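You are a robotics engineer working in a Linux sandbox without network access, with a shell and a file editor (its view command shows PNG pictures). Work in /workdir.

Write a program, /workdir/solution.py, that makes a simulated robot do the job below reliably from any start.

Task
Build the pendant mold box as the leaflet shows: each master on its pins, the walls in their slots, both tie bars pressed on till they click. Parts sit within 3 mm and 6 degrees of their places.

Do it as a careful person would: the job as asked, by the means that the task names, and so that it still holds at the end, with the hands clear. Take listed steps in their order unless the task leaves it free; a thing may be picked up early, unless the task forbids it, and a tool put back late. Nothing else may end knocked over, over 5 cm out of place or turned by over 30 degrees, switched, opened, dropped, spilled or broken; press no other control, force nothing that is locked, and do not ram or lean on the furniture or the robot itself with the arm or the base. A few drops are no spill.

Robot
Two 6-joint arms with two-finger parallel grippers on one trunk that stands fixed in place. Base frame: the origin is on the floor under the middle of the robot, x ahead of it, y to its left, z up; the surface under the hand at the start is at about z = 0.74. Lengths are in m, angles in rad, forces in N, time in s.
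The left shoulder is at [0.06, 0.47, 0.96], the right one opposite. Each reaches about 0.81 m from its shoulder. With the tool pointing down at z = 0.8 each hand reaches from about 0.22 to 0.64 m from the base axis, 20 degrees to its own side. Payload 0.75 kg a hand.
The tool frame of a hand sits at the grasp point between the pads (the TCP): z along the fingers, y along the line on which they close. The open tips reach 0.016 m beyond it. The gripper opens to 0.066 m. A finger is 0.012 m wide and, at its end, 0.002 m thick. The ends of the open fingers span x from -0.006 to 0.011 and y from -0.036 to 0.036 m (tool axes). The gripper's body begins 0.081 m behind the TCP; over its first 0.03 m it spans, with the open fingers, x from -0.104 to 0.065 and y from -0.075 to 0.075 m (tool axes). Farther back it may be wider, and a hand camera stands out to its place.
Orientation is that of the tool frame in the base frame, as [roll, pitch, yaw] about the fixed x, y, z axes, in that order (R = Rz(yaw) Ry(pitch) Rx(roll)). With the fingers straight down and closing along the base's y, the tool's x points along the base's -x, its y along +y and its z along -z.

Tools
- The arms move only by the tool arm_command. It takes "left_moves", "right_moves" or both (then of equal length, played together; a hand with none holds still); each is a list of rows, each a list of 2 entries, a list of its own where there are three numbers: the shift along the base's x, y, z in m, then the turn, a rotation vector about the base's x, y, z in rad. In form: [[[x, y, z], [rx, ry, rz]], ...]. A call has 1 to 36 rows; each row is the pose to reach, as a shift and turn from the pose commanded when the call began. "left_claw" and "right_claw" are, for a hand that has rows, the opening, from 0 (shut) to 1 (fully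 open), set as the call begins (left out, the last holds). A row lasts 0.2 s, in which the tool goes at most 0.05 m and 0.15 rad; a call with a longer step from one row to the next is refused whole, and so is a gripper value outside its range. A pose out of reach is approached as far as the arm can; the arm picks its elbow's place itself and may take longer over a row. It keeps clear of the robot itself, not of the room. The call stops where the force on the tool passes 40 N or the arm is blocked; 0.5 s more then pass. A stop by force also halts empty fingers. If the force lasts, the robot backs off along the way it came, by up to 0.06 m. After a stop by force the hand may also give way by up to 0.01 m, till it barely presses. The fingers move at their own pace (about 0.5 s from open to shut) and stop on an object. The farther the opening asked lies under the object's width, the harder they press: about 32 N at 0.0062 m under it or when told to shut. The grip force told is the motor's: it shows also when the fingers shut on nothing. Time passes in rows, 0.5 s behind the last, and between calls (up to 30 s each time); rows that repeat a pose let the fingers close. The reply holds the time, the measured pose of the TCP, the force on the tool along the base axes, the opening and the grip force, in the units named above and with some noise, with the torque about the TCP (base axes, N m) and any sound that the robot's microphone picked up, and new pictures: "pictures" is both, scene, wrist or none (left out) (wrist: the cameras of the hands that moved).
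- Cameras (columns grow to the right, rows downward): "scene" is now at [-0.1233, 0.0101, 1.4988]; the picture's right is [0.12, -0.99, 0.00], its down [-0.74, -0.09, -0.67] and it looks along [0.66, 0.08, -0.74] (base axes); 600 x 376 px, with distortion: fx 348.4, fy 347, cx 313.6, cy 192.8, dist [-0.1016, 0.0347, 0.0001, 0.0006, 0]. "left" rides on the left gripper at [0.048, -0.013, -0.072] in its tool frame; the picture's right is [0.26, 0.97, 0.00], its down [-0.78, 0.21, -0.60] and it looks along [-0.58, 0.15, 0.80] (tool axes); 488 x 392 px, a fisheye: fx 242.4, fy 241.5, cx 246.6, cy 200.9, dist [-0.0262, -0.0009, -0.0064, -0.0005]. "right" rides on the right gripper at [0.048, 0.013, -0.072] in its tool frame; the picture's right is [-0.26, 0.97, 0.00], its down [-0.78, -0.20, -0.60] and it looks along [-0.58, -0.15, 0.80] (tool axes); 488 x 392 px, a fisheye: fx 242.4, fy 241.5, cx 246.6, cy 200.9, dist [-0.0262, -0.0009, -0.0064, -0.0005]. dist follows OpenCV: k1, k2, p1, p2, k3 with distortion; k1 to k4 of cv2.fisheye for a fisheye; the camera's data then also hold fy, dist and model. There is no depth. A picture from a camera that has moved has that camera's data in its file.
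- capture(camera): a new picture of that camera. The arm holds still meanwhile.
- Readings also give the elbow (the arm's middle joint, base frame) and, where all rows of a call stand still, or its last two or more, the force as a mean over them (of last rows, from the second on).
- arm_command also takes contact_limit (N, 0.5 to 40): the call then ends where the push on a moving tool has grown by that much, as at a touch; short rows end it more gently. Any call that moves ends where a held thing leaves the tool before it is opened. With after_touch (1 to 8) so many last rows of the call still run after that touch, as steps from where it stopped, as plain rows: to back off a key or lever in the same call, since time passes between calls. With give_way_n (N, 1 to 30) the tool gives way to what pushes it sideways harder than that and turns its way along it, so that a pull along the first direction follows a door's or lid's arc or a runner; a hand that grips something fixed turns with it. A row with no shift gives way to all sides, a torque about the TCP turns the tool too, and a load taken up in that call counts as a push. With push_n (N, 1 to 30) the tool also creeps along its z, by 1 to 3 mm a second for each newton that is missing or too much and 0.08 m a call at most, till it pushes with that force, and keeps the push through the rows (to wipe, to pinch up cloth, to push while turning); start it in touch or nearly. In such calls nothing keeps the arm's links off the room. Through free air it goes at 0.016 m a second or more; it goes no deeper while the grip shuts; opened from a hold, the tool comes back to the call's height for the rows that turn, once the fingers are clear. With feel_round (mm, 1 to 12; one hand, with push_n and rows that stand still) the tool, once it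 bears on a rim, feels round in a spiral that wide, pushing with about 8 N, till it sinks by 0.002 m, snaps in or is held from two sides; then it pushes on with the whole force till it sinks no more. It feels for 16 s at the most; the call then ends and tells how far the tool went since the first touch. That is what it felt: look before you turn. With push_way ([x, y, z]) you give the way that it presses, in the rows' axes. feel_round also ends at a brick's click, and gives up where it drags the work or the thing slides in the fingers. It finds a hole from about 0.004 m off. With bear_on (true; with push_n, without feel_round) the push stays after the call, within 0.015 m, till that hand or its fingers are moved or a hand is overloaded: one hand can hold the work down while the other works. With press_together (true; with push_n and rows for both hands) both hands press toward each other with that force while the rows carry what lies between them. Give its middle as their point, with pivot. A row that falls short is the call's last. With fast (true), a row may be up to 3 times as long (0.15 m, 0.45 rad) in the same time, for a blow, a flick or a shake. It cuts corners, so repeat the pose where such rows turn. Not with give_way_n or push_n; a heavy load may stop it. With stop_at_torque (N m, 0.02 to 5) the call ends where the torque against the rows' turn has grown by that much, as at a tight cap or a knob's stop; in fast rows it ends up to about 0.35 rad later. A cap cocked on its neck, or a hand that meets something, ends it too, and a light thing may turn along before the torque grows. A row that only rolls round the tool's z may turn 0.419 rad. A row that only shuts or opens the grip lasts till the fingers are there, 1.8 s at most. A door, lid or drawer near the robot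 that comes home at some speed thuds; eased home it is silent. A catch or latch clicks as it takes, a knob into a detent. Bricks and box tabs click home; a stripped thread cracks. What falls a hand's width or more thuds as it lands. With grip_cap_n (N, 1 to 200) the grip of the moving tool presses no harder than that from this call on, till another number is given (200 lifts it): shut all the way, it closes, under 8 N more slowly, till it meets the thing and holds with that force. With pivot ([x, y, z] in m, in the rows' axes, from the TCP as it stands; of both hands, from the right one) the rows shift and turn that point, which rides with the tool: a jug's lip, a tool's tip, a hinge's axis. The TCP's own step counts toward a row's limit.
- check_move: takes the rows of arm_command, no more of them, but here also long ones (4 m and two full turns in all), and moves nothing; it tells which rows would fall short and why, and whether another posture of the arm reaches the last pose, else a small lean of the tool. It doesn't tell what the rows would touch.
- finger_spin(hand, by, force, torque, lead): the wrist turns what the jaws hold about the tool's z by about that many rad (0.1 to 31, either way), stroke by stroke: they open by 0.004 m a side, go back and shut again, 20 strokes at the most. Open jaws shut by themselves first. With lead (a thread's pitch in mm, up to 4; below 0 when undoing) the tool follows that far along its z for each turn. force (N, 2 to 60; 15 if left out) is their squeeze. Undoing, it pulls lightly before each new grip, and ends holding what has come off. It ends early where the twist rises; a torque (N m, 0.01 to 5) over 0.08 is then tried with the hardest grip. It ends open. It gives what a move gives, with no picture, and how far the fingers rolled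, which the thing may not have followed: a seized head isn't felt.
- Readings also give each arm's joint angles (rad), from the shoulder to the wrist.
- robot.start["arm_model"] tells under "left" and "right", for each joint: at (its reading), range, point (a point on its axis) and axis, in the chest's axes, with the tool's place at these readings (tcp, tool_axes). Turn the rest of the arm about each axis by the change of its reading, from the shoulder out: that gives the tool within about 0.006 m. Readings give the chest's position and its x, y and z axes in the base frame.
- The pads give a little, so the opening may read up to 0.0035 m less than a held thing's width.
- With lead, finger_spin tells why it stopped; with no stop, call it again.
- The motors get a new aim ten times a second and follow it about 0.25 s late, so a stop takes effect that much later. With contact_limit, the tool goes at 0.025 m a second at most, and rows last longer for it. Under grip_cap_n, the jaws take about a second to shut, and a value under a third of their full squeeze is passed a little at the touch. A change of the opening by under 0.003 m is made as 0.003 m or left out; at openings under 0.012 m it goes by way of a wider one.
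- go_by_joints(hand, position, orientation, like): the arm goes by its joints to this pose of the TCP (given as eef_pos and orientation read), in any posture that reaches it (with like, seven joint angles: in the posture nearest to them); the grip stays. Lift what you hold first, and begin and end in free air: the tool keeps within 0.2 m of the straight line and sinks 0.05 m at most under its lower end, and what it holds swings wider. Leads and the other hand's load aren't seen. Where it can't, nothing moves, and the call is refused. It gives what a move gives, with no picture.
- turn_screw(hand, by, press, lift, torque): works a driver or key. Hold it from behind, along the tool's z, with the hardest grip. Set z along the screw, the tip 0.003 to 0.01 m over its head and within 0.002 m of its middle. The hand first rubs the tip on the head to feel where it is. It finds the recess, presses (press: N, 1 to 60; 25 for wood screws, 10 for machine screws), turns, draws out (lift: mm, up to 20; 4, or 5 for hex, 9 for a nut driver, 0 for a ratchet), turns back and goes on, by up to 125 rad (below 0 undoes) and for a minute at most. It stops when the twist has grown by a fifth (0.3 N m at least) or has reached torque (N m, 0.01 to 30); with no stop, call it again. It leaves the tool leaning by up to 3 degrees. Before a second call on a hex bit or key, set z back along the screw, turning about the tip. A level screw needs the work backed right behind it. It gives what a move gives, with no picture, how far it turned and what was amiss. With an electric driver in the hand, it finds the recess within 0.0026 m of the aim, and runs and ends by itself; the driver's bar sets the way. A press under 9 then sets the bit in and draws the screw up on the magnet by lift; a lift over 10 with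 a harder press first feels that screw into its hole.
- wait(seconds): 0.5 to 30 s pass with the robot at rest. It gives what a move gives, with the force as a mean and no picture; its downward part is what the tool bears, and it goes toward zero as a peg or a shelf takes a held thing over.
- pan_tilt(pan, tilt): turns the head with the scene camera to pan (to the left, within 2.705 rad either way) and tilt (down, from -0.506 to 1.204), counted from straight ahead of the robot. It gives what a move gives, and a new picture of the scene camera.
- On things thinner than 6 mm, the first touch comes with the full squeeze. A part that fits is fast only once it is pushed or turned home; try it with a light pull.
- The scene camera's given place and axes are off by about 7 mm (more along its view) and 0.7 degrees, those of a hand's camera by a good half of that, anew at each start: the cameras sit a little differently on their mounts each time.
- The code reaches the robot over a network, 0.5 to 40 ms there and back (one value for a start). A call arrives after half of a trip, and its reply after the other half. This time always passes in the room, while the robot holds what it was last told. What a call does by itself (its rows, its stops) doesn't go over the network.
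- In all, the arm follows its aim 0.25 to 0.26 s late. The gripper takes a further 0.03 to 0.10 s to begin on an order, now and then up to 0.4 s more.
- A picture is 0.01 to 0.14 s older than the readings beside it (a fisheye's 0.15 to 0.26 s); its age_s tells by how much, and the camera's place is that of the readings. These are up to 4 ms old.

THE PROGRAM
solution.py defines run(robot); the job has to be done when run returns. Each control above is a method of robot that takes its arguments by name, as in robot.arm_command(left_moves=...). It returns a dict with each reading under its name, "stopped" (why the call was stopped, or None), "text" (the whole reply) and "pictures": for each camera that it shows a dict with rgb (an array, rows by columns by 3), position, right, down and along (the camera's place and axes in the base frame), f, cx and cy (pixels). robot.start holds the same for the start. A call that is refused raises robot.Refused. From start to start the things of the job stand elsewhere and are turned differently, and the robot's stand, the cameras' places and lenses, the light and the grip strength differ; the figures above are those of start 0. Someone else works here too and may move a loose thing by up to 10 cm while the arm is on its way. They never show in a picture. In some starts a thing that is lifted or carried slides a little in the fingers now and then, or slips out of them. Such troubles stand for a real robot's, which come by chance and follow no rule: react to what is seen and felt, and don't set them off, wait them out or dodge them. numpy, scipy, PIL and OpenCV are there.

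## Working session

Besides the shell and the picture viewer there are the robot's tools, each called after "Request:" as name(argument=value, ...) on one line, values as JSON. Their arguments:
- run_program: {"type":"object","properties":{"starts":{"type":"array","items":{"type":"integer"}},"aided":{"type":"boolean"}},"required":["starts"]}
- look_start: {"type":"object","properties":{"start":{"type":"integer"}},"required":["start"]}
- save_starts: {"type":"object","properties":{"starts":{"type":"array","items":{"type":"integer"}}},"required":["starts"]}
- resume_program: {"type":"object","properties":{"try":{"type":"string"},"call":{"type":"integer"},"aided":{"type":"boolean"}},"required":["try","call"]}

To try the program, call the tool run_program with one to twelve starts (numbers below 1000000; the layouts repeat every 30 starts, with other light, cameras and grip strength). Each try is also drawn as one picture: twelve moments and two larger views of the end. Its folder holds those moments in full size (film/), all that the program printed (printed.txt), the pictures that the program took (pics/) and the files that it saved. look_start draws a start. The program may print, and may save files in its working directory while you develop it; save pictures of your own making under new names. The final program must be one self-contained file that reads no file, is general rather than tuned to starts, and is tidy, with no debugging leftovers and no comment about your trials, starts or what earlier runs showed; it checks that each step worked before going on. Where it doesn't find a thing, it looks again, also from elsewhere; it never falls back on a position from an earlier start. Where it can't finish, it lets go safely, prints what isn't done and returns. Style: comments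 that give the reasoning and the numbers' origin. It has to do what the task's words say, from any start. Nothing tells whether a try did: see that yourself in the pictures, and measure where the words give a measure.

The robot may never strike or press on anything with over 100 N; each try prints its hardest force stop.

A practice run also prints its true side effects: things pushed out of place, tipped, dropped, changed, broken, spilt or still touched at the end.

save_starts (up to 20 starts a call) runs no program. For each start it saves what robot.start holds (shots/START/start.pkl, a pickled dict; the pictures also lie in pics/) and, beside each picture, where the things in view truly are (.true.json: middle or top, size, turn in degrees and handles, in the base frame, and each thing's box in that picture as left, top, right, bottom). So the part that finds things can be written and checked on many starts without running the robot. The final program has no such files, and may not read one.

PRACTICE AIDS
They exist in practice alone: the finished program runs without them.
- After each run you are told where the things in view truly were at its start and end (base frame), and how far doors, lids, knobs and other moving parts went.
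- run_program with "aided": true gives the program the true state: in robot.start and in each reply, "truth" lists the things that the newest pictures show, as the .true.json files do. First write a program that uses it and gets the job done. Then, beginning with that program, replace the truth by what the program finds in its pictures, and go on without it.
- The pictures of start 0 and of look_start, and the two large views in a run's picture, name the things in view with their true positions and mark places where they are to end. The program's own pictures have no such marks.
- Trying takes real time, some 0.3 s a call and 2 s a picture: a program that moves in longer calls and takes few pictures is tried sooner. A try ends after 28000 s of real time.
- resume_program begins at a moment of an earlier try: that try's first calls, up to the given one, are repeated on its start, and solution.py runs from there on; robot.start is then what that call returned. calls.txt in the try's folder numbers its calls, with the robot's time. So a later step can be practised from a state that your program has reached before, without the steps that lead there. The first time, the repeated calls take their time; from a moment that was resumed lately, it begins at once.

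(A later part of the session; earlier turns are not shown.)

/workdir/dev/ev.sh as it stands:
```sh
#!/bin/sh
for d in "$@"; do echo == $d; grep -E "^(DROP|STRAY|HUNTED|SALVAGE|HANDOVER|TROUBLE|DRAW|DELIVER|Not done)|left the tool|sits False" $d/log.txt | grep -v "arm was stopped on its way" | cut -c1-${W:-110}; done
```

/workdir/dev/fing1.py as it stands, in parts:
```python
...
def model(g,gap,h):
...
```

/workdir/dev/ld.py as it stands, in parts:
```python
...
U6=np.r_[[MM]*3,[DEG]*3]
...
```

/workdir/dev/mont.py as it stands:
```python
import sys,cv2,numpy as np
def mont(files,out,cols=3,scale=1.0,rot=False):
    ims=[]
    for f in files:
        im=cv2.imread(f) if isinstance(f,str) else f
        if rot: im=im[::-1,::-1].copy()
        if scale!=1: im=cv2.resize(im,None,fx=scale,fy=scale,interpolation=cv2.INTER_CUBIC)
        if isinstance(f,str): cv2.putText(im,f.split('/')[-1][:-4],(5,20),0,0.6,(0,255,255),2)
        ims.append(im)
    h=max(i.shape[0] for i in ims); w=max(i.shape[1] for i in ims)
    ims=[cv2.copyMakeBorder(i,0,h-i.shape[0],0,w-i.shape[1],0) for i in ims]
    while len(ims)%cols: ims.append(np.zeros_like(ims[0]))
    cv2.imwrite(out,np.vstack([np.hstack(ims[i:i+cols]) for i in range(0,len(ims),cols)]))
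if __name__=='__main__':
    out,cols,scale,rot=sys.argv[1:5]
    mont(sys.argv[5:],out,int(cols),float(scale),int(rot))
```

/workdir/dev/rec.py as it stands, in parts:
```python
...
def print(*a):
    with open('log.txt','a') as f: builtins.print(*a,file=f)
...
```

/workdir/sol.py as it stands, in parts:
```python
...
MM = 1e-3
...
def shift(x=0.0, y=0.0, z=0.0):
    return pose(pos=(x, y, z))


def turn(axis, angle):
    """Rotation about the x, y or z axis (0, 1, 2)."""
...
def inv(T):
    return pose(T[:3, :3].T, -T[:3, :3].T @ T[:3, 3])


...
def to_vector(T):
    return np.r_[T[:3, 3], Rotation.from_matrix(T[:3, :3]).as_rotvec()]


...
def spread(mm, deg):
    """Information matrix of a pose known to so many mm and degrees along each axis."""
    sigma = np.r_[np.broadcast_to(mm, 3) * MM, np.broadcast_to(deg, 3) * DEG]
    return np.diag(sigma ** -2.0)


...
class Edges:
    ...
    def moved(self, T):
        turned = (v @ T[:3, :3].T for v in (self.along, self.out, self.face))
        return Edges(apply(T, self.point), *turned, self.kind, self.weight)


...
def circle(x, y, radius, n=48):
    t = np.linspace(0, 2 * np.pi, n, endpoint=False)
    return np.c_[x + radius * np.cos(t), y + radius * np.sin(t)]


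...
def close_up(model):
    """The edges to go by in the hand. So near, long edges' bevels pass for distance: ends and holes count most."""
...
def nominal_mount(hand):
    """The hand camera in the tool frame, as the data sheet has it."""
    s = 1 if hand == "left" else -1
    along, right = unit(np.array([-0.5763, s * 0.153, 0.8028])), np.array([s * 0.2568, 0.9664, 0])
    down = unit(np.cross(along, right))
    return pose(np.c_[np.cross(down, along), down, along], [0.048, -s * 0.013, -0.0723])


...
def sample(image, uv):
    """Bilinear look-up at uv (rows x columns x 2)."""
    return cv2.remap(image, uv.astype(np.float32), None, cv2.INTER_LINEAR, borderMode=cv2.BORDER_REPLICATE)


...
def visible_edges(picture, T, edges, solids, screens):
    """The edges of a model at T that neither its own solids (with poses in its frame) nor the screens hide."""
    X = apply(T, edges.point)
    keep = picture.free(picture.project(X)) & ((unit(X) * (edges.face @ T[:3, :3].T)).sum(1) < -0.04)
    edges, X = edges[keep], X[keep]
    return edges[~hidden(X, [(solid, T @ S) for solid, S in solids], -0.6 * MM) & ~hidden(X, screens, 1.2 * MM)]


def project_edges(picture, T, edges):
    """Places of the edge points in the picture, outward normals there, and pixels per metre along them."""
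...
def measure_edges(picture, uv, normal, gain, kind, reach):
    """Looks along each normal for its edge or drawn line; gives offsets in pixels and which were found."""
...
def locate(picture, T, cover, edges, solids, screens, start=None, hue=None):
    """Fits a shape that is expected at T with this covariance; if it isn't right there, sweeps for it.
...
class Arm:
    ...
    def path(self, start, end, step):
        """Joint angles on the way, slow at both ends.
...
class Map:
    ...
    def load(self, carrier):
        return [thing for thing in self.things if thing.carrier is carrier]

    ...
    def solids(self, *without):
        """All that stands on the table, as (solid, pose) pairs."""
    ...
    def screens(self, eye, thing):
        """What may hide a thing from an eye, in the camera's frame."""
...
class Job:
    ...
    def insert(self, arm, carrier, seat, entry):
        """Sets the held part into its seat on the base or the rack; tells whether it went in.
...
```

Request:
run_program(starts=[418,419,420,421,422,423,424,425,426,427,428,429])

```text
start 418: the program ran to its end; ended at 698 s after 418 calls; force stops 0; side effects: none; picture: runs/036_start418/film.png
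truly, at the start (base frame, m): mold box base middle [0.565, 0.14, 0.776], turned 89.0 degrees; heart master middle [0.438, 0.059, 0.746], turned 12.0 degrees; flower master middle [0.342, -0.004, 0.746], turned -29.0 degrees; teardrop master middle [0.309, 0.09, 0.746], turned 62.0 degrees; disc master middle [0.533, -0.077, 0.746], turned 40.0 degrees; long mold wall middle [0.311, 0.384, 0.77], turned -103.0 degrees; short mold wall middle [0.359, 0.373, 0.77], turned -103.0 degrees; long mold wall middle [0.408, 0.361, 0.77], turned -103.0 degrees; short mold wall middle [0.457, 0.35, 0.77], turned -103.0 degrees; tie bar middle [0.478, -0.01, 0.747], turned -93.0 degrees; tie bar middle [0.427, 0.187, 0.747], turned -156.0 degrees; wall rack middle [0.384, 0.367, 0.749], turned -103.0 degrees
truly, at the end (base frame, m): mold box base middle [0.558, 0.158, 0.776], turned 98.0 degrees; heart master middle [0.54, 0.121, 0.762], turned 98.0 degrees; flower master middle [0.529, 0.187, 0.762], turned -82.0 degrees; teardrop master middle [0.586, 0.128, 0.762], turned 98.0 degrees; disc master middle [0.577, 0.194, 0.762], turned 99.0 degrees; long mold wall middle [0.504, 0.149, 0.778], turned 98.0 degrees; short mold wall middle [0.569, 0.083, 0.778], turned -172.0 degrees; long mold wall middle [0.612, 0.165, 0.778], turned 98.0 degrees; short mold wall middle [0.547, 0.232, 0.778], turned -171.0 degrees; tie bar middle [0.569, 0.081, 0.808], turned -81.0 degrees; tie bar middle [0.546, 0.235, 0.808], turned -82.0 degrees; wall rack middle [0.379, 0.368, 0.749], turned -103.0 degrees
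END placed 10 latched 2 calls 418 looks 108 real 1046s cpu 89s

start 419: the program ran to its end; ended at 840 s after 465 calls; force stops 0; side effects: none; picture: runs/036_start419/film.png
truly, at the start (base frame, m): mold box base middle [0.474, 0.072, 0.776], turned -171.0 degrees; heart master middle [0.505, -0.185, 0.746], turned -168.0 degrees; flower master middle [0.326, -0.053, 0.746], turned 71.0 degrees; teardrop master middle [0.505, -0.254, 0.746], turned 2.0 degrees; disc master middle [0.421, -0.079, 0.746], turned 176.0 degrees; long mold wall middle [0.298, 0.262, 0.77], turned -97.0 degrees; short mold wall middle [0.348, 0.256, 0.77], turned -97.0 degrees; long mold wall middle [0.398, 0.25, 0.77], turned -97.0 degrees; short mold wall middle [0.447, 0.244, 0.77], turned -97.0 degrees; tie bar middle [0.34, -0.272, 0.747], turned -66.0 degrees; tie bar middle [0.575, -0.131, 0.747], turned -19.0 degrees; wall rack middle [0.373, 0.253, 0.749], turned -97.0 degrees; pendant mold box leaflet middle [0.742, -0.007, 0.873], turned -85.0 degrees
truly, at the end (base frame, m): mold box base middle [0.474, 0.072, 0.776], turned -171.0 degrees; heart master middle [0.511, 0.054, 0.762], turned -171.0 degrees; flower master middle [0.446, 0.043, 0.762], turned 9.0 degrees; teardrop master middle [0.504, 0.099, 0.762], turned -171.0 degrees; disc master middle [0.438, 0.09, 0.762], turned 8.0 degrees; long mold wall middle [0.467, 0.126, 0.778], turned -171.0 degrees; short mold wall middle [0.401, 0.06, 0.778], turned 99.0 degrees; long mold wall middle [0.483, 0.017, 0.778], turned -171.0 degrees; short mold wall middle [0.549, 0.083, 0.778], turned 99.0 degrees; tie bar middle [0.397, 0.06, 0.808], turned -171.0 degrees; tie bar middle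 [0.551, 0.084, 0.808], turned 9.0 degrees; wall rack middle [0.373, 0.253, 0.749], turned -97.0 degrees
END placed 10 latched 2 calls 465 looks 122 real 1208s cpu 96s

start 420: the program ran to its end; ended at 865 s after 460 calls; force stops 0; side effects: none; picture: runs/036_start420/film.png
truly, at the start (base frame, m): mold box base middle [0.521, 0.095, 0.776], turned 18.0 degrees; heart master middle [0.318, -0.134, 0.746], turned 96.0 degrees; flower master middle [0.368, -0.248, 0.746], turned 166.0 degrees; teardrop master middle [0.463, -0.062, 0.746], turned -5.0 degrees; disc master middle [0.391, -0.11, 0.746], turned 73.0 degrees; long mold wall middle [0.351, 0.287, 0.77], turned -92.0 degrees; short mold wall middle [0.401, 0.286, 0.77], turned -92.0 degrees; long mold wall middle [0.451, 0.284, 0.77], turned -92.0 degrees; short mold wall middle [0.501, 0.283, 0.77], turned -92.0 degrees; tie bar middle [0.298, 0.062, 0.747], turned -47.0 degrees; tie bar middle [0.566, -0.168, 0.747], turned 97.0 degrees; wall rack middle [0.426, 0.285, 0.749], turned -92.0 degrees
truly, at the end (base frame, m): mold box base middle [0.488, 0.114, 0.776], turned 17.0 degrees; heart master middle [0.45, 0.126, 0.762], turned 17.0 degrees; flower master middle [0.513, 0.146, 0.762], turned 17.0 degrees; teardrop master middle [0.463, 0.082, 0.762], turned 17.0 degrees; disc master middle [0.527, 0.1, 0.762], turned 17.0 degrees; long mold wall middle [0.503, 0.061, 0.778], turned -163.0 degrees; short mold wall middle [0.56, 0.135, 0.778], turned 107.0 degrees; long mold wall middle [0.472, 0.166, 0.778], turned 17.0 degrees; short mold wall middle [0.416, 0.092, 0.778], turned 107.0 degrees; tie bar middle [0.413, 0.091, 0.808], turned -163.0 degrees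; tie bar middle [0.563, 0.136, 0.808], turned -163.0 degrees; wall rack middle [0.423, 0.285, 0.749], turned -92.0 degrees
END placed 10 latched 2 calls 460 looks 115 real 1268s cpu 138s

start 421: the program ran to its end; ended at 780 s after 429 calls; force stops 0; side effects: none; picture: runs/036_start421/film.png
truly, at the start (base frame, m): mold box base middle [0.552, 0.088, 0.776], turned -106.0 degrees; heart master middle [0.3, 0.129, 0.746], turned 84.0 degrees; flower master middle [0.34, -0.27, 0.745], turned -161.0 degrees; teardrop master middle [0.399, 0.024, 0.746], turned 175.0 degrees; disc master middle [0.407, 0.105, 0.746], turned 13.0 degrees; long mold wall middle [0.474, 0.303, 0.77], turned -77.0 degrees; short mold wall middle [0.523, 0.314, 0.77], turned -77.0 degrees; long mold wall middle [0.572, 0.325, 0.77], turned -77.0 degrees; short mold wall middle [0.621, 0.336, 0.77], turned -77.0 degrees; tie bar middle [0.417, -0.158, 0.747], turned 34.0 degrees; tie bar middle [0.581, -0.09, 0.747], turned 84.0 degrees; wall rack middle [0.547, 0.319, 0.749], turned -77.0 degrees
truly, at the end (base frame, m): mold box base middle [0.502, 0.111, 0.776], turned -89.0 degrees; heart master middle [0.524, 0.144, 0.762], turned -89.0 degrees; flower master middle [0.526, 0.078, 0.762], turned -89.0 degrees; teardrop master middle [0.478, 0.143, 0.762], turned -89.0 degrees; disc master middle [0.478, 0.077, 0.762], turned -89.0 degrees; long mold wall middle [0.557, 0.111, 0.778], turned 91.0 degrees; short mold wall middle [0.503, 0.036, 0.778], turned -179.0 degrees; long mold wall middle [0.447, 0.11, 0.778], turned -89.0 degrees; short mold wall middle [0.5, 0.185, 0.778], turned 1.0 degrees; tie bar middle [0.502, 0.033, 0.808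], turned -89.0 degrees; tie bar middle [0.501, 0.189, 0.808], turned 91.0 degrees; wall rack middle [0.544, 0.319, 0.749], turned -78.0 degrees
END placed 10 latched 2 calls 429 looks 113 real 1207s cpu 107s

start 422: the program ran to its end; ended at 741 s after 406 calls; force stops 0; side effects: none; picture: runs/036_start422/film.png
truly, at the start (base frame, m): mold box base middle [0.56, 0.074, 0.776], turned 124.0 degrees; heart master middle [0.316, -0.055, 0.746], turned -86.0 degrees; flower master middle [0.292, -0.256, 0.746], turned -107.0 degrees; teardrop master middle [0.343, 0.142, 0.746], turned -54.0 degrees; disc master middle [0.582, -0.093, 0.746], turned 144.0 degrees; long mold wall middle [0.462, 0.291, 0.77], turned -73.0 degrees; short mold wall middle [0.51, 0.305, 0.77], turned -73.0 degrees; long mold wall middle [0.558, 0.32, 0.77], turned -73.0 degrees; short mold wall middle [0.606, 0.334, 0.77], turned -73.0 degrees; tie bar middle [0.468, -0.168, 0.747], turned -8.0 degrees; tie bar middle [0.64, -0.209, 0.747], turned 6.0 degrees; wall rack middle [0.534, 0.312, 0.749], turned -73.0 degrees
truly, at the end (base frame, m): mold box base middle [0.381, 0.1, 0.776], turned 136.0 degrees; heart master middle [0.389, 0.061, 0.762], turned 136.0 degrees; flower master middle [0.341, 0.106, 0.762], turned 136.0 degrees; teardrop master middle [0.421, 0.094, 0.762], turned 136.0 degrees; disc master middle [0.374, 0.141, 0.762], turned 136.0 degrees; long mold wall middle [0.343, 0.06, 0.778], turned 136.0 degrees; long mold wall middle [0.419, 0.14, 0.778], turned 136.0 degrees; short mold wall middle [0.435, 0.048, 0.778], turned -134.0 degrees; tie bar middle [0.437, 0.046, 0.808], turned -44.0 degrees; tie bar middle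 [0.325, 0.154, 0.808], turned 136.0 degrees; wall rack middle [0.533, 0.312, 0.749], turned -73.0 degrees
END placed 10 latched 2 calls 406 looks 102 real 1062s cpu 92s

start 423: the program ran to its end; ended at 692 s after 388 calls; force stops 0; side effects: none; picture: runs/036_start423/film.png
truly, at the start (base frame, m): mold box base middle [0.48, -0.036, 0.776], turned -151.0 degrees; heart master middle [0.307, 0.026, 0.746], turned -141.0 degrees; flower master middle [0.376, -0.283, 0.746], turned 31.0 degrees; teardrop master middle [0.249, -0.182, 0.746], turned 89.0 degrees; disc master middle [0.309, -0.283, 0.746], turned 122.0 degrees; long mold wall middle [0.374, 0.201, 0.77], turned -114.0 degrees; short mold wall middle [0.42, 0.181, 0.77], turned -114.0 degrees; long mold wall middle [0.465, 0.16, 0.77], turned -114.0 degrees; short mold wall middle [0.511, 0.14, 0.77], turned -114.0 degrees; tie bar middle [0.622, -0.289, 0.747], turned 133.0 degrees; tie bar middle [0.455, -0.261, 0.747], turned -21.0 degrees; wall rack middle [0.442, 0.17, 0.749], turned -114.0 degrees
truly, at the end (base frame, m): mold box base middle [0.337, -0.009, 0.776], turned 167.0 degrees; heart master middle [0.364, -0.039, 0.762], turned 167.0 degrees; flower master middle [0.3, -0.025, 0.762], turned -13.0 degrees; teardrop master middle [0.375, 0.005, 0.762], turned 167.0 degrees; disc master middle [0.311, 0.022, 0.762], turned -14.0 degrees; long mold wall middle [0.324, -0.063, 0.778], turned 167.0 degrees; short mold wall middle [0.41, -0.027, 0.778], turned -103.0 degrees; long mold wall middle [0.35, 0.044, 0.778], turned 167.0 degrees; short mold wall middle [0.265, 0.007, 0.778], turned 77.0 degrees; tie bar middle [0.413, -0.027, 0.808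], turned 167.0 degrees; tie bar middle [0.262, 0.008, 0.808], turned -13.0 degrees; wall rack middle [0.437, 0.173, 0.749], turned -114.0 degrees
END placed 10 latched 2 calls 388 looks 105 real 1064s cpu 109s

start 424: the program ran to its end; ended at 866 s after 471 calls; force stops 0; side effects: none; picture: runs/036_start424/film.png
truly, at the start (base frame, m): mold box base middle [0.571, 0.047, 0.776], turned 15.0 degrees; heart master middle [0.415, -0.137, 0.746], turned 175.0 degrees; flower master middle [0.319, -0.01, 0.745], turned -92.0 degrees; teardrop master middle [0.393, -0.054, 0.746], turned -19.0 degrees; disc master middle [0.538, -0.198, 0.746], turned 89.0 degrees; long mold wall middle [0.336, 0.239, 0.77], turned -73.0 degrees; short mold wall middle [0.384, 0.254, 0.77], turned -73.0 degrees; long mold wall middle [0.431, 0.269, 0.77], turned -73.0 degrees; short mold wall middle [0.479, 0.284, 0.77], turned -73.0 degrees; tie bar middle [0.362, 0.074, 0.747], turned -88.0 degrees; tie bar middle [0.644, -0.182, 0.747], turned -157.0 degrees; wall rack middle [0.407, 0.261, 0.749], turned -73.0 degrees
truly, at the end (base frame, m): mold box base middle [0.451, 0.099, 0.776], turned 17.0 degrees; heart master middle [0.413, 0.112, 0.762], turned 17.0 degrees; flower master middle [0.477, 0.132, 0.762], turned -165.0 degrees; teardrop master middle [0.427, 0.068, 0.762], turned 17.0 degrees; disc master middle [0.49, 0.086, 0.762], turned 17.0 degrees; long mold wall middle [0.436, 0.152, 0.778], turned 17.0 degrees; short mold wall middle [0.38, 0.078, 0.778], turned 107.0 degrees; long mold wall middle [0.467, 0.046, 0.778], turned -163.0 degrees; short mold wall middle [0.523, 0.121, 0.778], turned 107.0 degrees; tie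 bar middle [0.377, 0.077, 0.808], turned 17.0 degrees; tie bar middle [0.526, 0.122, 0.808], turned -163.0 degrees; wall rack middle [0.406, 0.261, 0.749], turned -73.0 degrees
END placed 10 latched 2 calls 471 looks 123 real 1261s cpu 120s

start 425: the program ran to its end; ended at 1529 s after 455 calls; force stops 0; side effects: none; picture: runs/036_start425/film.png
truly, at the start (base frame, m): mold box base middle [0.468, -0.007, 0.776], turned -69.0 degrees; heart master middle [0.277, 0.046, 0.746], turned -103.0 degrees; flower master middle [0.289, -0.036, 0.745], turned 64.0 degrees; teardrop master middle [0.22, -0.297, 0.746], turned -135.0 degrees; disc master middle [0.221, -0.026, 0.746], turned 131.0 degrees; long mold wall middle [0.23, 0.219, 0.77], turned -103.0 degrees; short mold wall middle [0.279, 0.208, 0.77], turned -103.0 degrees; long mold wall middle [0.328, 0.197, 0.77], turned -103.0 degrees; short mold wall middle [0.377, 0.186, 0.77], turned -103.0 degrees; tie bar middle [0.329, -0.239, 0.747], turned 40.0 degrees; tie bar middle [0.501, -0.242, 0.747], turned -54.0 degrees; wall rack middle [0.303, 0.202, 0.749], turned -103.0 degrees
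truly, at the end (base frame, m): mold box base middle [0.549, 0.16, 0.776], turned -77.0 degrees; heart master middle [0.563, 0.198, 0.762], turned -77.0 degrees; flower master middle [0.579, 0.134, 0.762], turned 103.0 degrees; teardrop master middle [0.518, 0.187, 0.762], turned -77.0 degrees; disc master middle [0.533, 0.123, 0.762], turned -77.0 degrees; long mold wall middle [0.461, 0.103, 0.753], turned 100.0 degrees; short mold wall middle [0.317, 0.147, 0.77], turned -74.0 degrees; long mold wall middle [0.602, 0.173, 0.778], turned 103.0 degrees; short mold wall middle [0.413, 0.175, 0.77], turned -74.0 degrees; tie bar middle [0.329, -0.239, 0.747], turned 40.0 degrees; tie bar middle [0.501, -0.242, 0.747], turned -54.0 degrees; wall rack middle [0.343, 0.155, 0.749], turned -74.0 degrees
END placed 5 latched 0 calls 455 looks 136 real 2129s cpu 555s

start 426: the program ran to its end; ended at 775 s after 435 calls; force stops 0; side effects: none; picture: runs/036_start426/film.png
truly, at the start (base frame, m): mold box base middle [0.484, 0.067, 0.776], turned 73.0 degrees; heart master middle [0.499, -0.242, 0.746], turned 143.0 degrees; flower master middle [0.521, -0.127, 0.745], turned 58.0 degrees; teardrop master middle [0.277, -0.283, 0.746], turned -8.0 degrees; disc master middle [0.319, -0.21, 0.746], turned -113.0 degrees; long mold wall middle [0.262, 0.266, 0.77], turned -76.0 degrees; short mold wall middle [0.311, 0.278, 0.77], turned -76.0 degrees; long mold wall middle [0.359, 0.29, 0.77], turned -76.0 degrees; short mold wall middle [0.408, 0.302, 0.77], turned -76.0 degrees; tie bar middle [0.269, 0.068, 0.747], turned 94.0 degrees; tie bar middle [0.325, -0.081, 0.747], turned -177.0 degrees; wall rack middle [0.335, 0.284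, 0.749], turned -76.0 degrees
truly, at the end (base frame, m): mold box base middle [0.457, 0.104, 0.776], turned 78.0 degrees; heart master middle [0.428, 0.077, 0.762], turned 78.0 degrees; flower master middle [0.441, 0.141, 0.762], turned 78.0 degrees; teardrop master middle [0.473, 0.067, 0.762], turned 78.0 degrees; disc master middle [0.487, 0.131, 0.762], turned 79.0 degrees; long mold wall middle [0.403, 0.116, 0.778], turned 78.0 degrees; short mold wall middle [0.473, 0.177, 0.778], turned 168.0 degrees; long mold wall middle [0.511, 0.093, 0.778], turned 78.0 degrees; short mold wall middle [0.442, 0.03, 0.778], turned 168.0 degrees; tie bar middle [0.473, 0.181, 0.808], turned 78.0 degrees; tie bar middle [0.441, 0.028, 0.808], turned -102.0 degrees; wall rack middle [0.333, 0.284, 0.749], turned -76.0 degrees
END placed 10 latched 2 calls 435 looks 114 real 1130s cpu 98s

start 427: the program ran to its end; ended at 660 s after 386 calls; force stops 0; side effects: none; picture: runs/036_start427/film.png
truly, at the start (base frame, m): mold box base middle [0.606, 0.156, 0.776], turned -81.0 degrees; heart master middle [0.459, 0.171, 0.746], turned 122.0 degrees; flower master middle [0.325, -0.075, 0.746], turned -169.0 degrees; teardrop master middle [0.342, 0.065, 0.746], turned -173.0 degrees; disc master middle [0.406, 0.073, 0.746], turned 87.0 degrees; long mold wall middle [0.336, 0.389, 0.77], turned -94.0 degrees; short mold wall middle [0.386, 0.386, 0.77], turned -94.0 degrees; long mold wall middle [0.436, 0.383, 0.77], turned -94.0 degrees; short mold wall middle [0.486, 0.38, 0.77], turned -94.0 degrees; tie bar middle [0.479, -0.114, 0.747], turned -161.0 degrees; tie bar middle [0.603, -0.063, 0.747], turned -133.0 degrees;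 wall rack middle [0.411, 0.385, 0.749], turned -94.0 degrees
truly, at the end (base frame, m): mold box base middle [0.55, 0.2, 0.776], turned -81.0 degrees; heart master middle [0.568, 0.236, 0.762], turned -81.0 degrees; flower master middle [0.58, 0.172, 0.762], turned -81.0 degrees; teardrop master middle [0.522, 0.229, 0.762], turned -81.0 degrees; disc master middle [0.532, 0.164, 0.762], turned -81.0 degrees; long mold wall middle [0.496, 0.192, 0.778], turned -81.0 degrees; short mold wall middle [0.563, 0.127, 0.778], turned -171.0 degrees; long mold wall middle [0.605, 0.209, 0.778], turned 99.0 degrees; short mold wall middle [0.539, 0.274, 0.778], turned -171.0 degrees; tie bar middle [0.563, 0.123, 0.808], turned -81.0 degrees; tie bar middle [0.538, 0.277, 0.808], turned 99.0 degrees; wall rack middle [0.407, 0.385, 0.749], turned -93.0 degrees
END placed 10 latched 2 calls 386 looks 102 real 1020s cpu 82s

start 428: the program ran to its end; ended at 674 s after 244 calls; force stops 0; side effects: none; picture: runs/036_start428/film.png
truly, at the start (base frame, m): mold box base middle [0.544, 0.034, 0.776], turned -78.0 degrees; heart master middle [0.391, -0.067, 0.746], turned -124.0 degrees; flower master middle [0.274, -0.259, 0.746], turned 45.0 degrees; teardrop master middle [0.273, -0.052, 0.746], turned 3.0 degrees; disc master middle [0.601, -0.108, 0.746], turned -179.0 degrees; long mold wall middle [0.272, 0.286, 0.77], turned -108.0 degrees; short mold wall middle [0.319, 0.271, 0.77], turned -108.0 degrees; long mold wall middle [0.367, 0.255, 0.77], turned -108.0 degrees; short mold wall middle [0.414, 0.24, 0.77], turned -108.0 degrees; tie bar middle [0.389, 0.043, 0.747], turned -27.0 degrees; tie bar middle [0.467, -0.239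, 0.747], turned 66.0 degrees; wall rack middle [0.343, 0.263, 0.749], turned -108.0 degrees
truly, at the end (base frame, m): mold box base middle [0.522, 0.121, 0.776], turned -89.0 degrees; heart master middle [0.391, -0.067, 0.746], turned -124.0 degrees; flower master middle [0.413, 0.061, 0.746], turned 151.0 degrees; teardrop master middle [0.273, -0.052, 0.746], turned 3.0 degrees; disc master middle [0.601, -0.108, 0.746], turned -179.0 degrees; long mold wall middle [0.272, 0.286, 0.77], turned -108.0 degrees; short mold wall middle [0.319, 0.271, 0.77], turned -108.0 degrees; long mold wall middle [0.367, 0.255, 0.77], turned -108.0 degrees; short mold wall middle [0.414, 0.24, 0.77], turned -108.0 degrees; tie bar middle [0.36, 0.042, 0.747], turned -14.0 degrees; tie bar middle [0.467, -0.239, 0.747], turned 66.0 degrees; wall rack middle [0.343, 0.263, 0.749], turned -108.0 degrees
END placed 0 latched 0 calls 244 looks 80 real 1172s cpu 192s

start 429: the program ran to its end; ended at 664 s after 370 calls; force stops 0; side effects: none; picture: runs/036_start429/film.png
truly, at the start (base frame, m): mold box base middle [0.387, 0.086, 0.776], turned -166.0 degrees; heart master middle [0.267, -0.055, 0.746], turned -94.0 degrees; flower master middle [0.346, -0.054, 0.745], turned 142.0 degrees; teardrop master middle [0.443, -0.093, 0.746], turned 140.0 degrees; disc master middle [0.341, -0.122, 0.746], turned -146.0 degrees; long mold wall middle [0.33, 0.283, 0.77], turned -62.0 degrees; short mold wall middle [0.374, 0.306, 0.77], turned -62.0 degrees; long mold wall middle [0.418, 0.329, 0.77], turned -62.0 degrees; short mold wall middle [0.463, 0.353, 0.77], turned -62.0 degrees; tie bar middle [0.403, -0.202, 0.747], turned 5.0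 degrees; tie bar middle [0.515, -0.146, 0.747], turned 170.0 degrees; wall rack middle [0.396, 0.318, 0.749], turned -62.0 degrees
truly, at the end (base frame, m): mold box base middle [0.387, 0.086, 0.776], turned -166.0 degrees; heart master middle [0.424, 0.071, 0.762], turned -167.0 degrees; flower master middle [0.361, 0.055, 0.762], turned -166.0 degrees; teardrop master middle [0.413, 0.116, 0.762], turned -167.0 degrees; disc master middle [0.349, 0.102, 0.762], turned -166.0 degrees; long mold wall middle [0.374, 0.139, 0.778], turned -166.0 degrees; short mold wall middle [0.46, 0.103, 0.778], turned 104.0 degrees; long mold wall middle [0.401, 0.032, 0.778], turned -166.0 degrees; short mold wall middle [0.315, 0.068, 0.778], turned 104.0 degrees; tie bar middle [0.463, 0.104, 0.808], turned 14.0 degrees; tie bar middle [0.311, 0.067, 0.808], turned -166.0 degrees; wall rack middle [0.394, 0.317, 0.749], turned -62.0 degrees
END placed 10 latched 2 calls 370 looks 101 real 997s cpu 87s
```

```bash
cd /workdir && cp final_033.py solution.py; W=110 dev/ev.sh runs/036_start428 | head -40; grep -n -E "^(PICK|INSERT|SET_DOWN|DRAG|SURVEY|TROUBLE|HUNT)" runs/036_start428/log.txt | head -14 | cut -c1-130
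```

```text
== runs/036_start428
TROUBLE[97] the flower master was not where it was expected
DELIVER[99] left flower master
TROUBLE[108] the flower master was not where it was expected
DELIVER[110] left flower master
TROUBLE[115] the flower master was not where it was expected
HUNTED L35 base [526. 119. 756.] rpy[  0.   0. -89.] False
HUNTED L36 heart master [396. -71. 740.] rpy[   0.    0. -123.] False
HUNTED L37 disc master [ 607. -111.  740.] rpy[0. 0. 1.] False
HUNTED L38 teardrop master [274. -56. 740.] rpy[0. 0. 1.] False
DELIVER[126] left flower master
TROUBLE[134] the flower master was not where it was expected
DELIVER[136] left flower master
TROUBLE[141] the flower master was not where it was expected
DELIVER[143] left flower master
TROUBLE[148] the flower master was not where it was expected
HUNTED L48 base [530. 117. 756.] rpy[  0.   0. -90.] False
HUNTED L49 rack [301. 274. 740.] rpy[ 0.  0. 72.] False
HUNTED L50 heart master [396. -72. 740.] rpy[   0.    0. -125.] False
DELIVER[159] left flower master
TROUBLE[165] the flower master was not where it was expected
DELIVER[167] left flower master
TROUBLE[172] the flower master was not where it was expected
DELIVER[174] left flower master
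TROUBLE[179] the flower master was not where it was expected
HUNTED L60 base [527. 115. 756.] rpy[  0.   0. -90.] False
HUNTED L61 rack [347. 259. 740.] rpy[   0.    0. -108.] False
HUNTED L62 heart master [394. -71. 740.] rpy[   0.    0. -125.] False
DELIVER[190] left flower master
TROUBLE[197] the flower master was not where it was expected
DELIVER[199] left flower master
TROUBLE[204] the flower master was not where it was expected
DELIVER[206] left flower master
TROUBLE[211] the flower master was not where it was expected
HUNTED L72 base [525. 112. 756.] rpy[  0.   0. -89.] False
HUNTED L73 rack [345. 256. 740.] rpy[   0.    0. -109.] False
HUNTED L74 heart master [395. -70. 740.] rpy[   0.    0. -124.] False
HUNTED L75 tie bar [ 472. -243.  740.] rpy[  0.   0. 156.] False
DELIVER[224] left flower master
TROUBLE[233] the flower master was not where it was expected
1:SURVEY[0] ['leaflet', 'base', 'rack', 'flower master']
8:PICK[16] left tie bar at [0.39  0.037] merit 10.0 lean 0 width 22
12:SET_DOWN[25] left tie bar
15:DRAG[34] left base at [0.544 0.027] merit -0.1 lean 0 width 20
19:DRAG[48] left base at [0.514 0.087] merit 0.8 lean 9 width 20
23:PICK[62] right flower master at [ 0.272 -0.267] merit 9.1 lean 18 width 33
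27:SET_DOWN[74] right flower master
30:PICK[82] left flower master at [ 0.32  -0.081] merit 3.7 lean 18 width 33
34:INSERT[92] left flower master
37:TROUBLE[97] the flower master was not where it was expected
40:INSERT[100] left flower master
44:TROUBLE[108] the flower master was not where it was expected
47:INSERT[111] left flower master
50:TROUBLE[115] the flower master was not where it was expected
```

```bash
cd /workdir && grep -n -E "^(PICK|INSERT|SET_DOWN|DRAG|SURVEY|TROUBLE|HUNTED|SALV|DELIV|HAND|DRAW)|left the tool" runs/036_start425/log.txt | cut -c1-110 | head -70
```

```text
1:SURVEY[0] ['leaflet', 'base', 'rack', 'flower master']
7:DRAG[13] left base at [ 0.466 -0.01 ] merit -0.3 lean 9 width 20
11:PICK[28] left flower master at [ 0.286 -0.035] merit 3.9 lean 9 width 33
15:INSERT[39] left flower master
28:PICK[55] left heart master at [0.275 0.048] merit 3.8 lean 9 width 32
32:INSERT[65] left heart master
47:PICK[83] left disc master at [ 0.218 -0.025] merit 3.0 lean 18 width 34
51:INSERT[91] left disc master
64:PICK[107] right teardrop master at [ 0.215 -0.298] merit 8.8 lean 26 width 29
68:SET_DOWN[120] right teardrop master
71:PICK[129] left teardrop master at [ 0.279 -0.042] merit 4.0 lean 0 width 29
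75:INSERT[144] left teardrop master
88:PICK[159] left long wall at [0.328 0.2  ] merit 3.9 lean 9 width 5
92:INSERT[169] left long wall
111:PICK[191] left long wall at [0.23  0.223] merit 3.2 lean 0 width 5
115:INSERT[204] left long wall
117:TROUBLE[209] the long wall was not where it was expected
120:HUNTED L58 base [552. 166. 756.] rpy[  0.   0. -77.] False
121:DELIVER[212] left long wall
124:SET_DOWN[215] left long wall
127:TROUBLE[231] the fallen long wall was not where it was expected
135:HUNTED L68 rack False False
140:HUNTED L70 fallen long wall [437. 207. 754.] rpy[ 35.  -0. 103.] True
141:SALVAGE[256] left fallen long wall at [0.437 0.207] merit 1.6 lean 11 width 45
145:DELIVER[266] left fallen long wall
147:SET_DOWN[267] left fallen long wall
148:   [268] stopped in row 6 (left hand): the held thing left the tool; the commanded pose is now the measure
149:TROUBLE[268] the left arm was stopped on its way
153:HUNTED L76 rack [387. 173. 740.] rpy[  0.   0. 108.] False
158:HUNTED L78 long wall [483. 137. 735.] rpy[-27. -15. 111.] True
159:SALVAGE[280] left long wall at [0.483 0.137] merit 2.2 lean 9 width 5
161:TROUBLE[283] the fallen long wall has been moved
172:HUNTED L84 fallen long wall [448. 162. 755.] rpy[ 35.  -1. 103.] True
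173:SALVAGE[295] right fallen long wall at [0.448 0.162] merit -96.7 lean 0 width 45
174:DRAWOUT[295] fallen long wall [448. 162. 755.] rpy[ 35.  -1. 103.]
177:TROUBLE[300] the fallen long wall was not where it was expected
178:SALVAGE[302] right fallen long wall at [0.448 0.162] merit -96.7 lean 0 width 45
179:DRAWOUT[302] fallen long wall [448. 162. 753.] rpy[ 35.  -1. 103.]
182:TROUBLE[306] the fallen long wall was not where it was expected
183:SALVAGE[308] right fallen long wall at [0.449 0.162] merit -96.7 lean 0 width 45
184:DRAWOUT[308] fallen long wall [449. 162. 753.] rpy[ 35.  -1. 103.]
187:TROUBLE[312] the fallen long wall was not where it was expected
190:HUNTED L91 base [548. 159. 756.] rpy[  0.   0. -77.] False
196:HUNTED L95 rack [341. 158. 740.] rpy[  0.   0. -72.] False
199:HUNTED L96 tie bar [ 498. -252.  740.] rpy[ 0.  0. 36.] False
202:HUNTED L97 tie bar [ 329. -235.  740.] rpy[  0.   0. 128.] False
207:HUNTED L99 fallen long wall [447. 162. 752.] rpy[ 33.   0. 104.] True
208:SALVAGE[338] right fallen long wall at [0.447 0.162] merit -96.7 lean 0 width 45
209:DRAWOUT[338] fallen long wall [447. 162. 752.] rpy[ 33.   0. 104.]
212:TROUBLE[342] the fallen long wall was not where it was expected
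213:SALVAGE[344] right fallen long wall at [0.448 0.162] merit -96.7 lean 0 width 45
214:DRAWOUT[344] fallen long wall [448. 162. 752.] rpy[ 33.   0. 104.]
217:TROUBLE[348] the fallen long wall was not where it was expected
218:SALVAGE[350] right fallen long wall at [0.448 0.162] merit -96.7 lean 0 width 45
219:DRAWOUT[350] fallen long wall [448. 162. 752.] rpy[ 33.   0. 103.]
222:TROUBLE[354] the fallen long wall was not where it was expected
225:HUNTED L106 base [547. 160. 756.] rpy[  0.   0. -77.] False
229:HUNTED L108 rack [342. 154. 740.] rpy[  0.   0. -72.] False
232:HUNTED L109 tie bar [ 491. -232.  740.] rpy[ 0.  0. 36.] False
235:HUNTED L110 tie bar [ 324. -233.  740.] rpy[  0.   0. 131.] False
248:HUNTED L116 fallen long wall [445. 162. 753.] rpy[ 36.  -1. 102.] True
249:SALVAGE[388] right fallen long wall at [0.445 0.162] merit -96.7 lean 0 width 45
250:DRAWOUT[388] fallen long wall [445. 162. 753.] rpy[ 36.  -1. 102.]
253:DRAWN [0.445 0.137]
254:TROUBLE[396] the fingers had no room round the long wall
262:HUNTED L124 rack False False
267:HUNTED L126 fallen long wall [445. 142. 752.] rpy[ 32.   1. 102.] True
268:SALVAGE[417] right fallen long wall at [0.445 0.142] merit -96.7 lean 0 width 45
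269:DRAWOUT[417] fallen long wall [445. 142. 752.] rpy[ 32.   1. 102.]
272:TROUBLE[422] the fallen long wall was not where it was expected
```

```bash
cd /workdir && sed -n '31,50p' runs/036_start428/log.txt | cut -c1-170; echo; sed -n '112,128p' runs/036_start425/log.txt | cut -c1-190; python3 dev/mont.py v/m1.png 4 0.42 0 runs/036_start428/look0{26,27,28,30}.jpg runs/036_start425/look0{56,57,59,60}.jpg
```

```text
  L23[85] l 0.2s seen:fl,he,te,ti | 
  L24[87] l 0.3s seen:fl,te,ti,ti | 
  L25[92] l 1.3s seen:fl,he,te,ti | held flowe sh0.56/0.60/0.57 d[ 0.3 -0.3  0.6  0.1  0.  -0. ]
INSERT[92] left flower master
  L26[95] l 0.8s seen:ba,fl | held flowe sh0.59/0.56/0.57 d[ 0.   0.1 -0.1  0.  -0.   0. ] | base sh0.95 m6 d[ 1.7  0.9  6.1 -0.3 -0.5  0.2]
  L27[97] l 1.1s seen:ba | held flowe sh0.42/0.42/0.49 d[ 0.  0.  0. -0. -0.  0.] | base sh0.86 m2 d[-1.   0.  -0.1 -0.4  0.3  0.1]
TROUBLE[97] the flower master was not where it was expected
DELIVER[99] left flower master
  L28[100] l 0.8s seen:ba,di,fl | held flowe sh0.64/0.62/0.62 d[ 0.  0. -0.  0. -0.  0.] | base sh0.94 m0 d[ 0.7  0.1 -0.1 -0.1 -0.1 -0.2]
INSERT[100] left flower master
  L29[102] l 0.7s seen:ba,di,fl | held flowe sh0.63/0.62/0.61 d[ 0. -0. -0.  0. -0.  0.] | base sh0.95 m1 d[ 0.7 -0.1  1.  -0.1 -0.1  0. ]
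  L30[104] l 1.1s seen:ba,fl | held flowe sh0.44/0.49/0.52 d[-0.  -0.   0.1 -0.   0.   0. ] | base sh0.84 m0 d[-1.  -0.  -0.6 -0.2  0.1  0.1]
  L31[108] l 1.1s seen:ba | held flowe sh0.27/0.43/0.62 d[ 0.  0.  0. -0.  0.  0.] | base sh0.87 m1 d[-0.3 -0.3 -0.2 -0.2  0.2  0. ]
TROUBLE[108] the flower master was not where it was expected
DELIVER[110] left flower master
  L32[111] l 0.8s seen:ba,di,fl | held flowe sh0.62/0.58/0.58 d[ 0.1  0.1 -0.1  0.  -0.   0. ] | base sh0.95 m1 d[ 0.9  0.4  0.2  0.2 -0.2 -0.1]
INSERT[111] left flower master
  L33[113] l 0.8s seen:ba,di,fl | held flowe sh0.64/0.60/0.60 d[-0. -0. -0.  0. -0.  0.] | base sh0.95 m5 d[-1.3 -1.1 -0.  -0.2  0.2  0. ]
  L34[115] l 1.2s seen:ba | held flowe sh0.39/0.44/0.54 d[ 0.  0.  0. -0.  0. -0.] | base sh0.83 m1 d[ 0.5  0.8  0.2  0.  -0.1  0.1]
TROUBLE[115] the flower master was not where it was expected

  L54[194] l 0.5s seen:ra | 
  L55[197] l 0.5s seen:ra | 
  L56[204] l 0.1s seen:lo,ra | held long  sh0.93 d[ 0.7  0.1 -0.3  0.4  0.1 -0.2]
INSERT[204] left long wall
  L57[209] l 12.4s seen: | held long  sh0.24/0.33/0.31/0.38/0.32/0.36/0.31/0.44 d[ 0.  0.  0. -0.  0.  0.] | LOST base sh0.22 m4 d[-0.8 -0.7  1.2  0.3  1.  -0.3]
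TROUBLE[209] the long wall was not where it was expected
HUNT[210] base [0.514 0.155]
  L58[212] l 7.8s seen:ba | held long  sh0.33/0.38/0.49/0.48/0.39/0.44/0.49/0.55 d[ 0.  0.  0. -0.  0.  0.] | found base sh0.81 m0 d[-0.2 -0.4  1.1  0.1  0.4 -0. ]
HUNTED L58 base [552. 166. 756.] rpy[  0.   0. -77.] False
DELIVER[212] left long wall
  L59[213] l 2.9s seen:ba | held long  sh0.29/0.41/0.52/0.44/0.39/0.45/0.48/0.57 d[ 0.  0.  0. -0.  0.  0.] | base sh0.81 m0 d[-0.5 -0.  -0.8 -0.   0.  -0. ]
  L60[215] l 3.4s seen:ba | held long  sh0.15/0.35/0.33/0.56/0.51/0.32/0.37/0.53 d[ 0.  0.  0. -0.  0.  0.] | base sh0.84 m7 d[-0.6 -1.1 -1.5  0.7  1.2  0.2]
SET_DOWN[215] left long wall
  L61[220] l 8.4s seen:ba | held long  sh0.14/0.36/0.45/0.59/0.55/0.34/0.54/0.50 d[ 0.  0.  0. -0.  0.  0.] | base sh0.82 m2 d[-2.1  0.5  0.4 -0.1 -0.2  0.3] | LOST rack sh0.26 m9 d[ 2.1 -9.
  L62[231] l 3.9s seen:ba | LOST long  sh0.29 m7 d[-4.  -3.8 -0.2 -0.   0.1  9.4]
TROUBLE[231] the fallen long wall was not where it was expected
HUNT[233] rack [0.303 0.206]
```

View /workdir/v/m1.png

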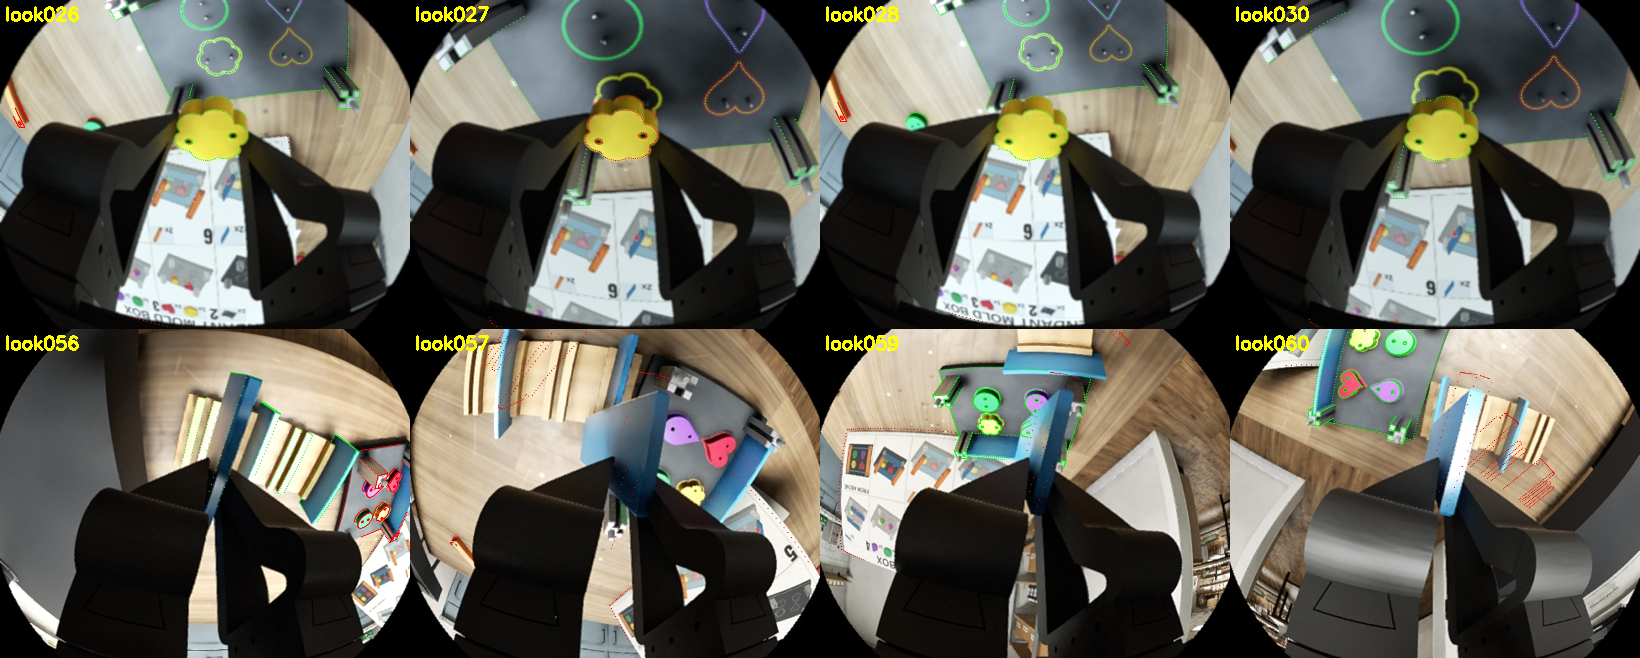

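```bash
cd /workdir && cat dev/ld.py; sed -n '173,182p' runs/036_start425/log.txt | cut -c1-150; cat > /tmp/t1.py <<'E'
import sys,glob,re,random
sys.path.insert(0,'dev');sys.path.insert(0,'.')
from ld import *
import sol
from sol import *
random.seed(1)
items=[]
for f in sorted(glob.glob('runs/03[0-6]*/log.txt')):
    for l in open(f):
        m=re.search(r'L(\d+)\[.*held (flowe|heart|disc |teard|tie b) sh([\d.]+)[^ ]* d\[([^\]]*)\]',l)
        if m and np.abs(np.array(m[4].split(),float)).max()<0.25: items.append((f.split('/')[1],int(m[1]),m[2],float(m[3])))
low=[i for i in items if i[3]<0.62];rest=random.sample([i for i in items if i[3]>=0.62],40)
print(len(items),len(low),sorted({(i[0],i[2]) for i in low}))
for name,group in(('low',low[:70]),('rest',rest)):
  out={g:[] for g in(1,1.8,2.5)}
  for d,n,k,s in group:
    m,v=load(d,n);arm=v.eye;part=arm.held;sc=m.screens(arm,part);sm=v.picture.smooth.copy()
    for g in out:
        v.picture.smooth=sm*g;v.picture._tensor=None;r=[]
        for off in (np.eye(4),shift(z=2.5*MM),shift(2.5*MM,0,0)):
            seat=off@part.seat
            f=locate(v.picture,inv(arm.mount),np.linalg.inv(spread(.15,.15)),close_up(part.model).moved(seat),[(part.model.solids[0],seat)],sc)
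            r.append((f.share+f.plain)/2)
        out[g].append(r)
  for g,r in out.items():
    r=np.array(r);print(name,g,'right',np.percentile(r[:,0],[0,10,50,90]).round(2),'wrong',np.percentile(r[:,1:],[50,90,100]).round(2))
E
python3 /tmp/t1.py
```

```text
import sys,pickle,time;sys.path.insert(0,'/workdir');sys.path.insert(0,'/workdir/dev')
import sol
from sol import *
from mont import mont
np.set_printoptions(linewidth=200,suppress=True)
U6=np.r_[[MM]*3,[DEG]*3]
MODELS={m.name:m for m in [*vars(sol).values(),*sol.FALLEN.values()] if isinstance(m,Model)}
class Un(pickle.Unpickler):
    def persistent_load(s,k): return None if k=='robot' else MODELS[k]
def load(run,n):
    """map, view as they were right after capture"""
    m,eye,P=Un(open('/workdir/runs/%s/look%03d.pkl'%(run,n),'rb')).load()
    if len(m.things[0].slots)==3:
        keep=np.r_[np.arange(18),np.concatenate([18+6*k+np.array([0,1,5]) for k in range(13)])]
        x=np.zeros(96);x[keep]=m.x;Pn=np.zeros((96,96));Pn[np.ix_(keep,keep)]=m.P;m.x,m.P=x,Pn
        for k,t in enumerate(m.things): t.slots=18+6*k+np.arange(6);x[t.slots[2]]=t.model.rest
    for t in m.things:
        if not hasattr(t,'kind'): t.kind,t.askew,t.spot=t.model,False,None
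    m.left.offset,m.right.offset,m.head.offset=m.x[:6],m.x[6:12],m.x[12:18]
    for a in (m.left,m.right):
        if not hasattr(a,'leeway'): a.leeway=spread(1,1)
    rgb=cv2.imdecode(P.rgb,1);R=P.pose
    d=dict(rgb=rgb,f=P.focal[0],fy=P.focal[1],cx=P.centre[0],cy=P.centre[1],dist=P.dist,model='fisheye' if P.fisheye else 'x',right=R[:3,0],down=R[:3,1],along=R[:3,2],position=R[:3,3])
    return m,View(d,eye)
def overlay(m,view,sc=2):
    P=view.picture;im=cv2.resize(P.rgb[...,::-1],None,fx=sc,fy=sc,interpolation=cv2.INTER_CUBIC)
    for t in [t for t in m.loose() if t.known]+([view.eye.held] if view.eye.held else []):
        e,s=m.shape(t)
        if not len(e): continue
        T=inv(view.eye.camera())@m.pose(t);e=visible_edges(P,T,e,s,m.screens(view.eye,t))
        for u in P.project(apply(T,e.point)): cv2.circle(im,tuple(int(v) for v in np.round((u*sc+(sc-1)/2)*8)),5,(0,255,0) if t in view.seen else (0,0,255),-1,cv2.LINE_AA,3)
    return im
SALVAGE[295] right fallen long wall at [0.448 0.162] merit -96.7 lean 0 width 45
DRAWOUT[295] fallen long wall [448. 162. 755.] rpy[ 35.  -1. 103.]
  L85[297] l 0.6s seen:ba,fa,ra | 
  L86[300] l 0.5s seen:ba | 
TROUBLE[300] the fallen long wall was not where it was expected
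SALVAGE[302] right fallen long wall at [0.448 0.162] merit -96.7 lean 0 width 45
DRAWOUT[302] fallen long wall [448. 162. 753.] rpy[ 35.  -1. 103.]
  L87[304] l 0.5s seen:ba,fa,ra | 
  L88[306] l 0.4s seen:ba | 
TROUBLE[306] the fallen long wall was not where it was expected
1147 49 [('032_start312', 'heart'), ('032_start323', 'heart'), ('032_start323', 'teard'), ('035_start416', 'flowe'), ('035_start417', 'flowe'), ('036_start420', 'heart'), ('036_start428', 'flowe')]
low 1 right [0.27 0.35 0.53 0.6 ] wrong [0.29 0.41 0.6 ]
low 1.8 right [0.27 0.35 0.53 0.6 ] wrong [0.28 0.4  0.6 ]
low 2.5 right [0.27 0.35 0.53 0.6 ] wrong [0.29 0.39 0.6 ]
rest 1 right [0.61 0.77 0.87 0.94] wrong [0.48 0.75 0.81]
rest 1.8 right [0.61 0.77 0.88 0.94] wrong [0.45 0.7  0.81]
rest 2.5 right [0.61 0.77 0.88 0.94] wrong [0.45 0.71 0.81]
```

```bash
cd /workdir && cat > /tmp/t2.py <<'E'
import sys
sys.path.insert(0,'dev');sys.path.insert(0,'.')
from ld import *
ims=[]
for d,n in (('036_start428',25),('036_start428',28),('036_start428',31)):
    m,v=load(d,n);arm=v.eye;part=arm.held;sc=m.screens(arm,part);P=v.picture
    T=inv(arm.mount)@part.seat
    e=visible_edges(P,T,part.model.edges,[(part.model.solids[0],np.eye(4))],sc)
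    uv,nm,gain=project_edges(P,T,e);off,found=measure_edges(P,uv,nm,gain,e.kind,3)
    c=uv.mean(0).round().astype(int);x0,y0=c-55;S=5
    im=cv2.resize(P.rgb[y0:y0+105,x0:x0+110,::-1],None,fx=S,fy=S,interpolation=cv2.INTER_CUBIC)
    for u in uv: cv2.circle(im,tuple(int(a) for a in (u-(x0,y0))*S+2),1,(0,0,255),-1)
    ims.append(im);print(n,'gap %.1f'%(arm.gap*1e3),(to_vector(part.seat@turn(1,np.pi))/U6).round(1),(to_vector(inv(nominal_mount('left'))@arm.mount)/U6).round(1))
cv2.imwrite('v/m1.png',np.hstack(ims))
E
python3 /tmp/t2.py
```

```text
25 gap 32.3 [   4.5    0.    19.9  -19.4   11.2 -118.8] [-1.   5.9 -2.8  0.   0.3  0.1]
28 gap 32.3 [   4.3    0.4   19.5  -19.5   11.3 -118.7] [-1.   5.9 -2.8  0.   0.3  0.1]
31 gap 32.3 [   4.2    0.4   19.4  -19.5   11.4 -118.7] [-1.   5.9 -2.8  0.   0.3  0.1]
```

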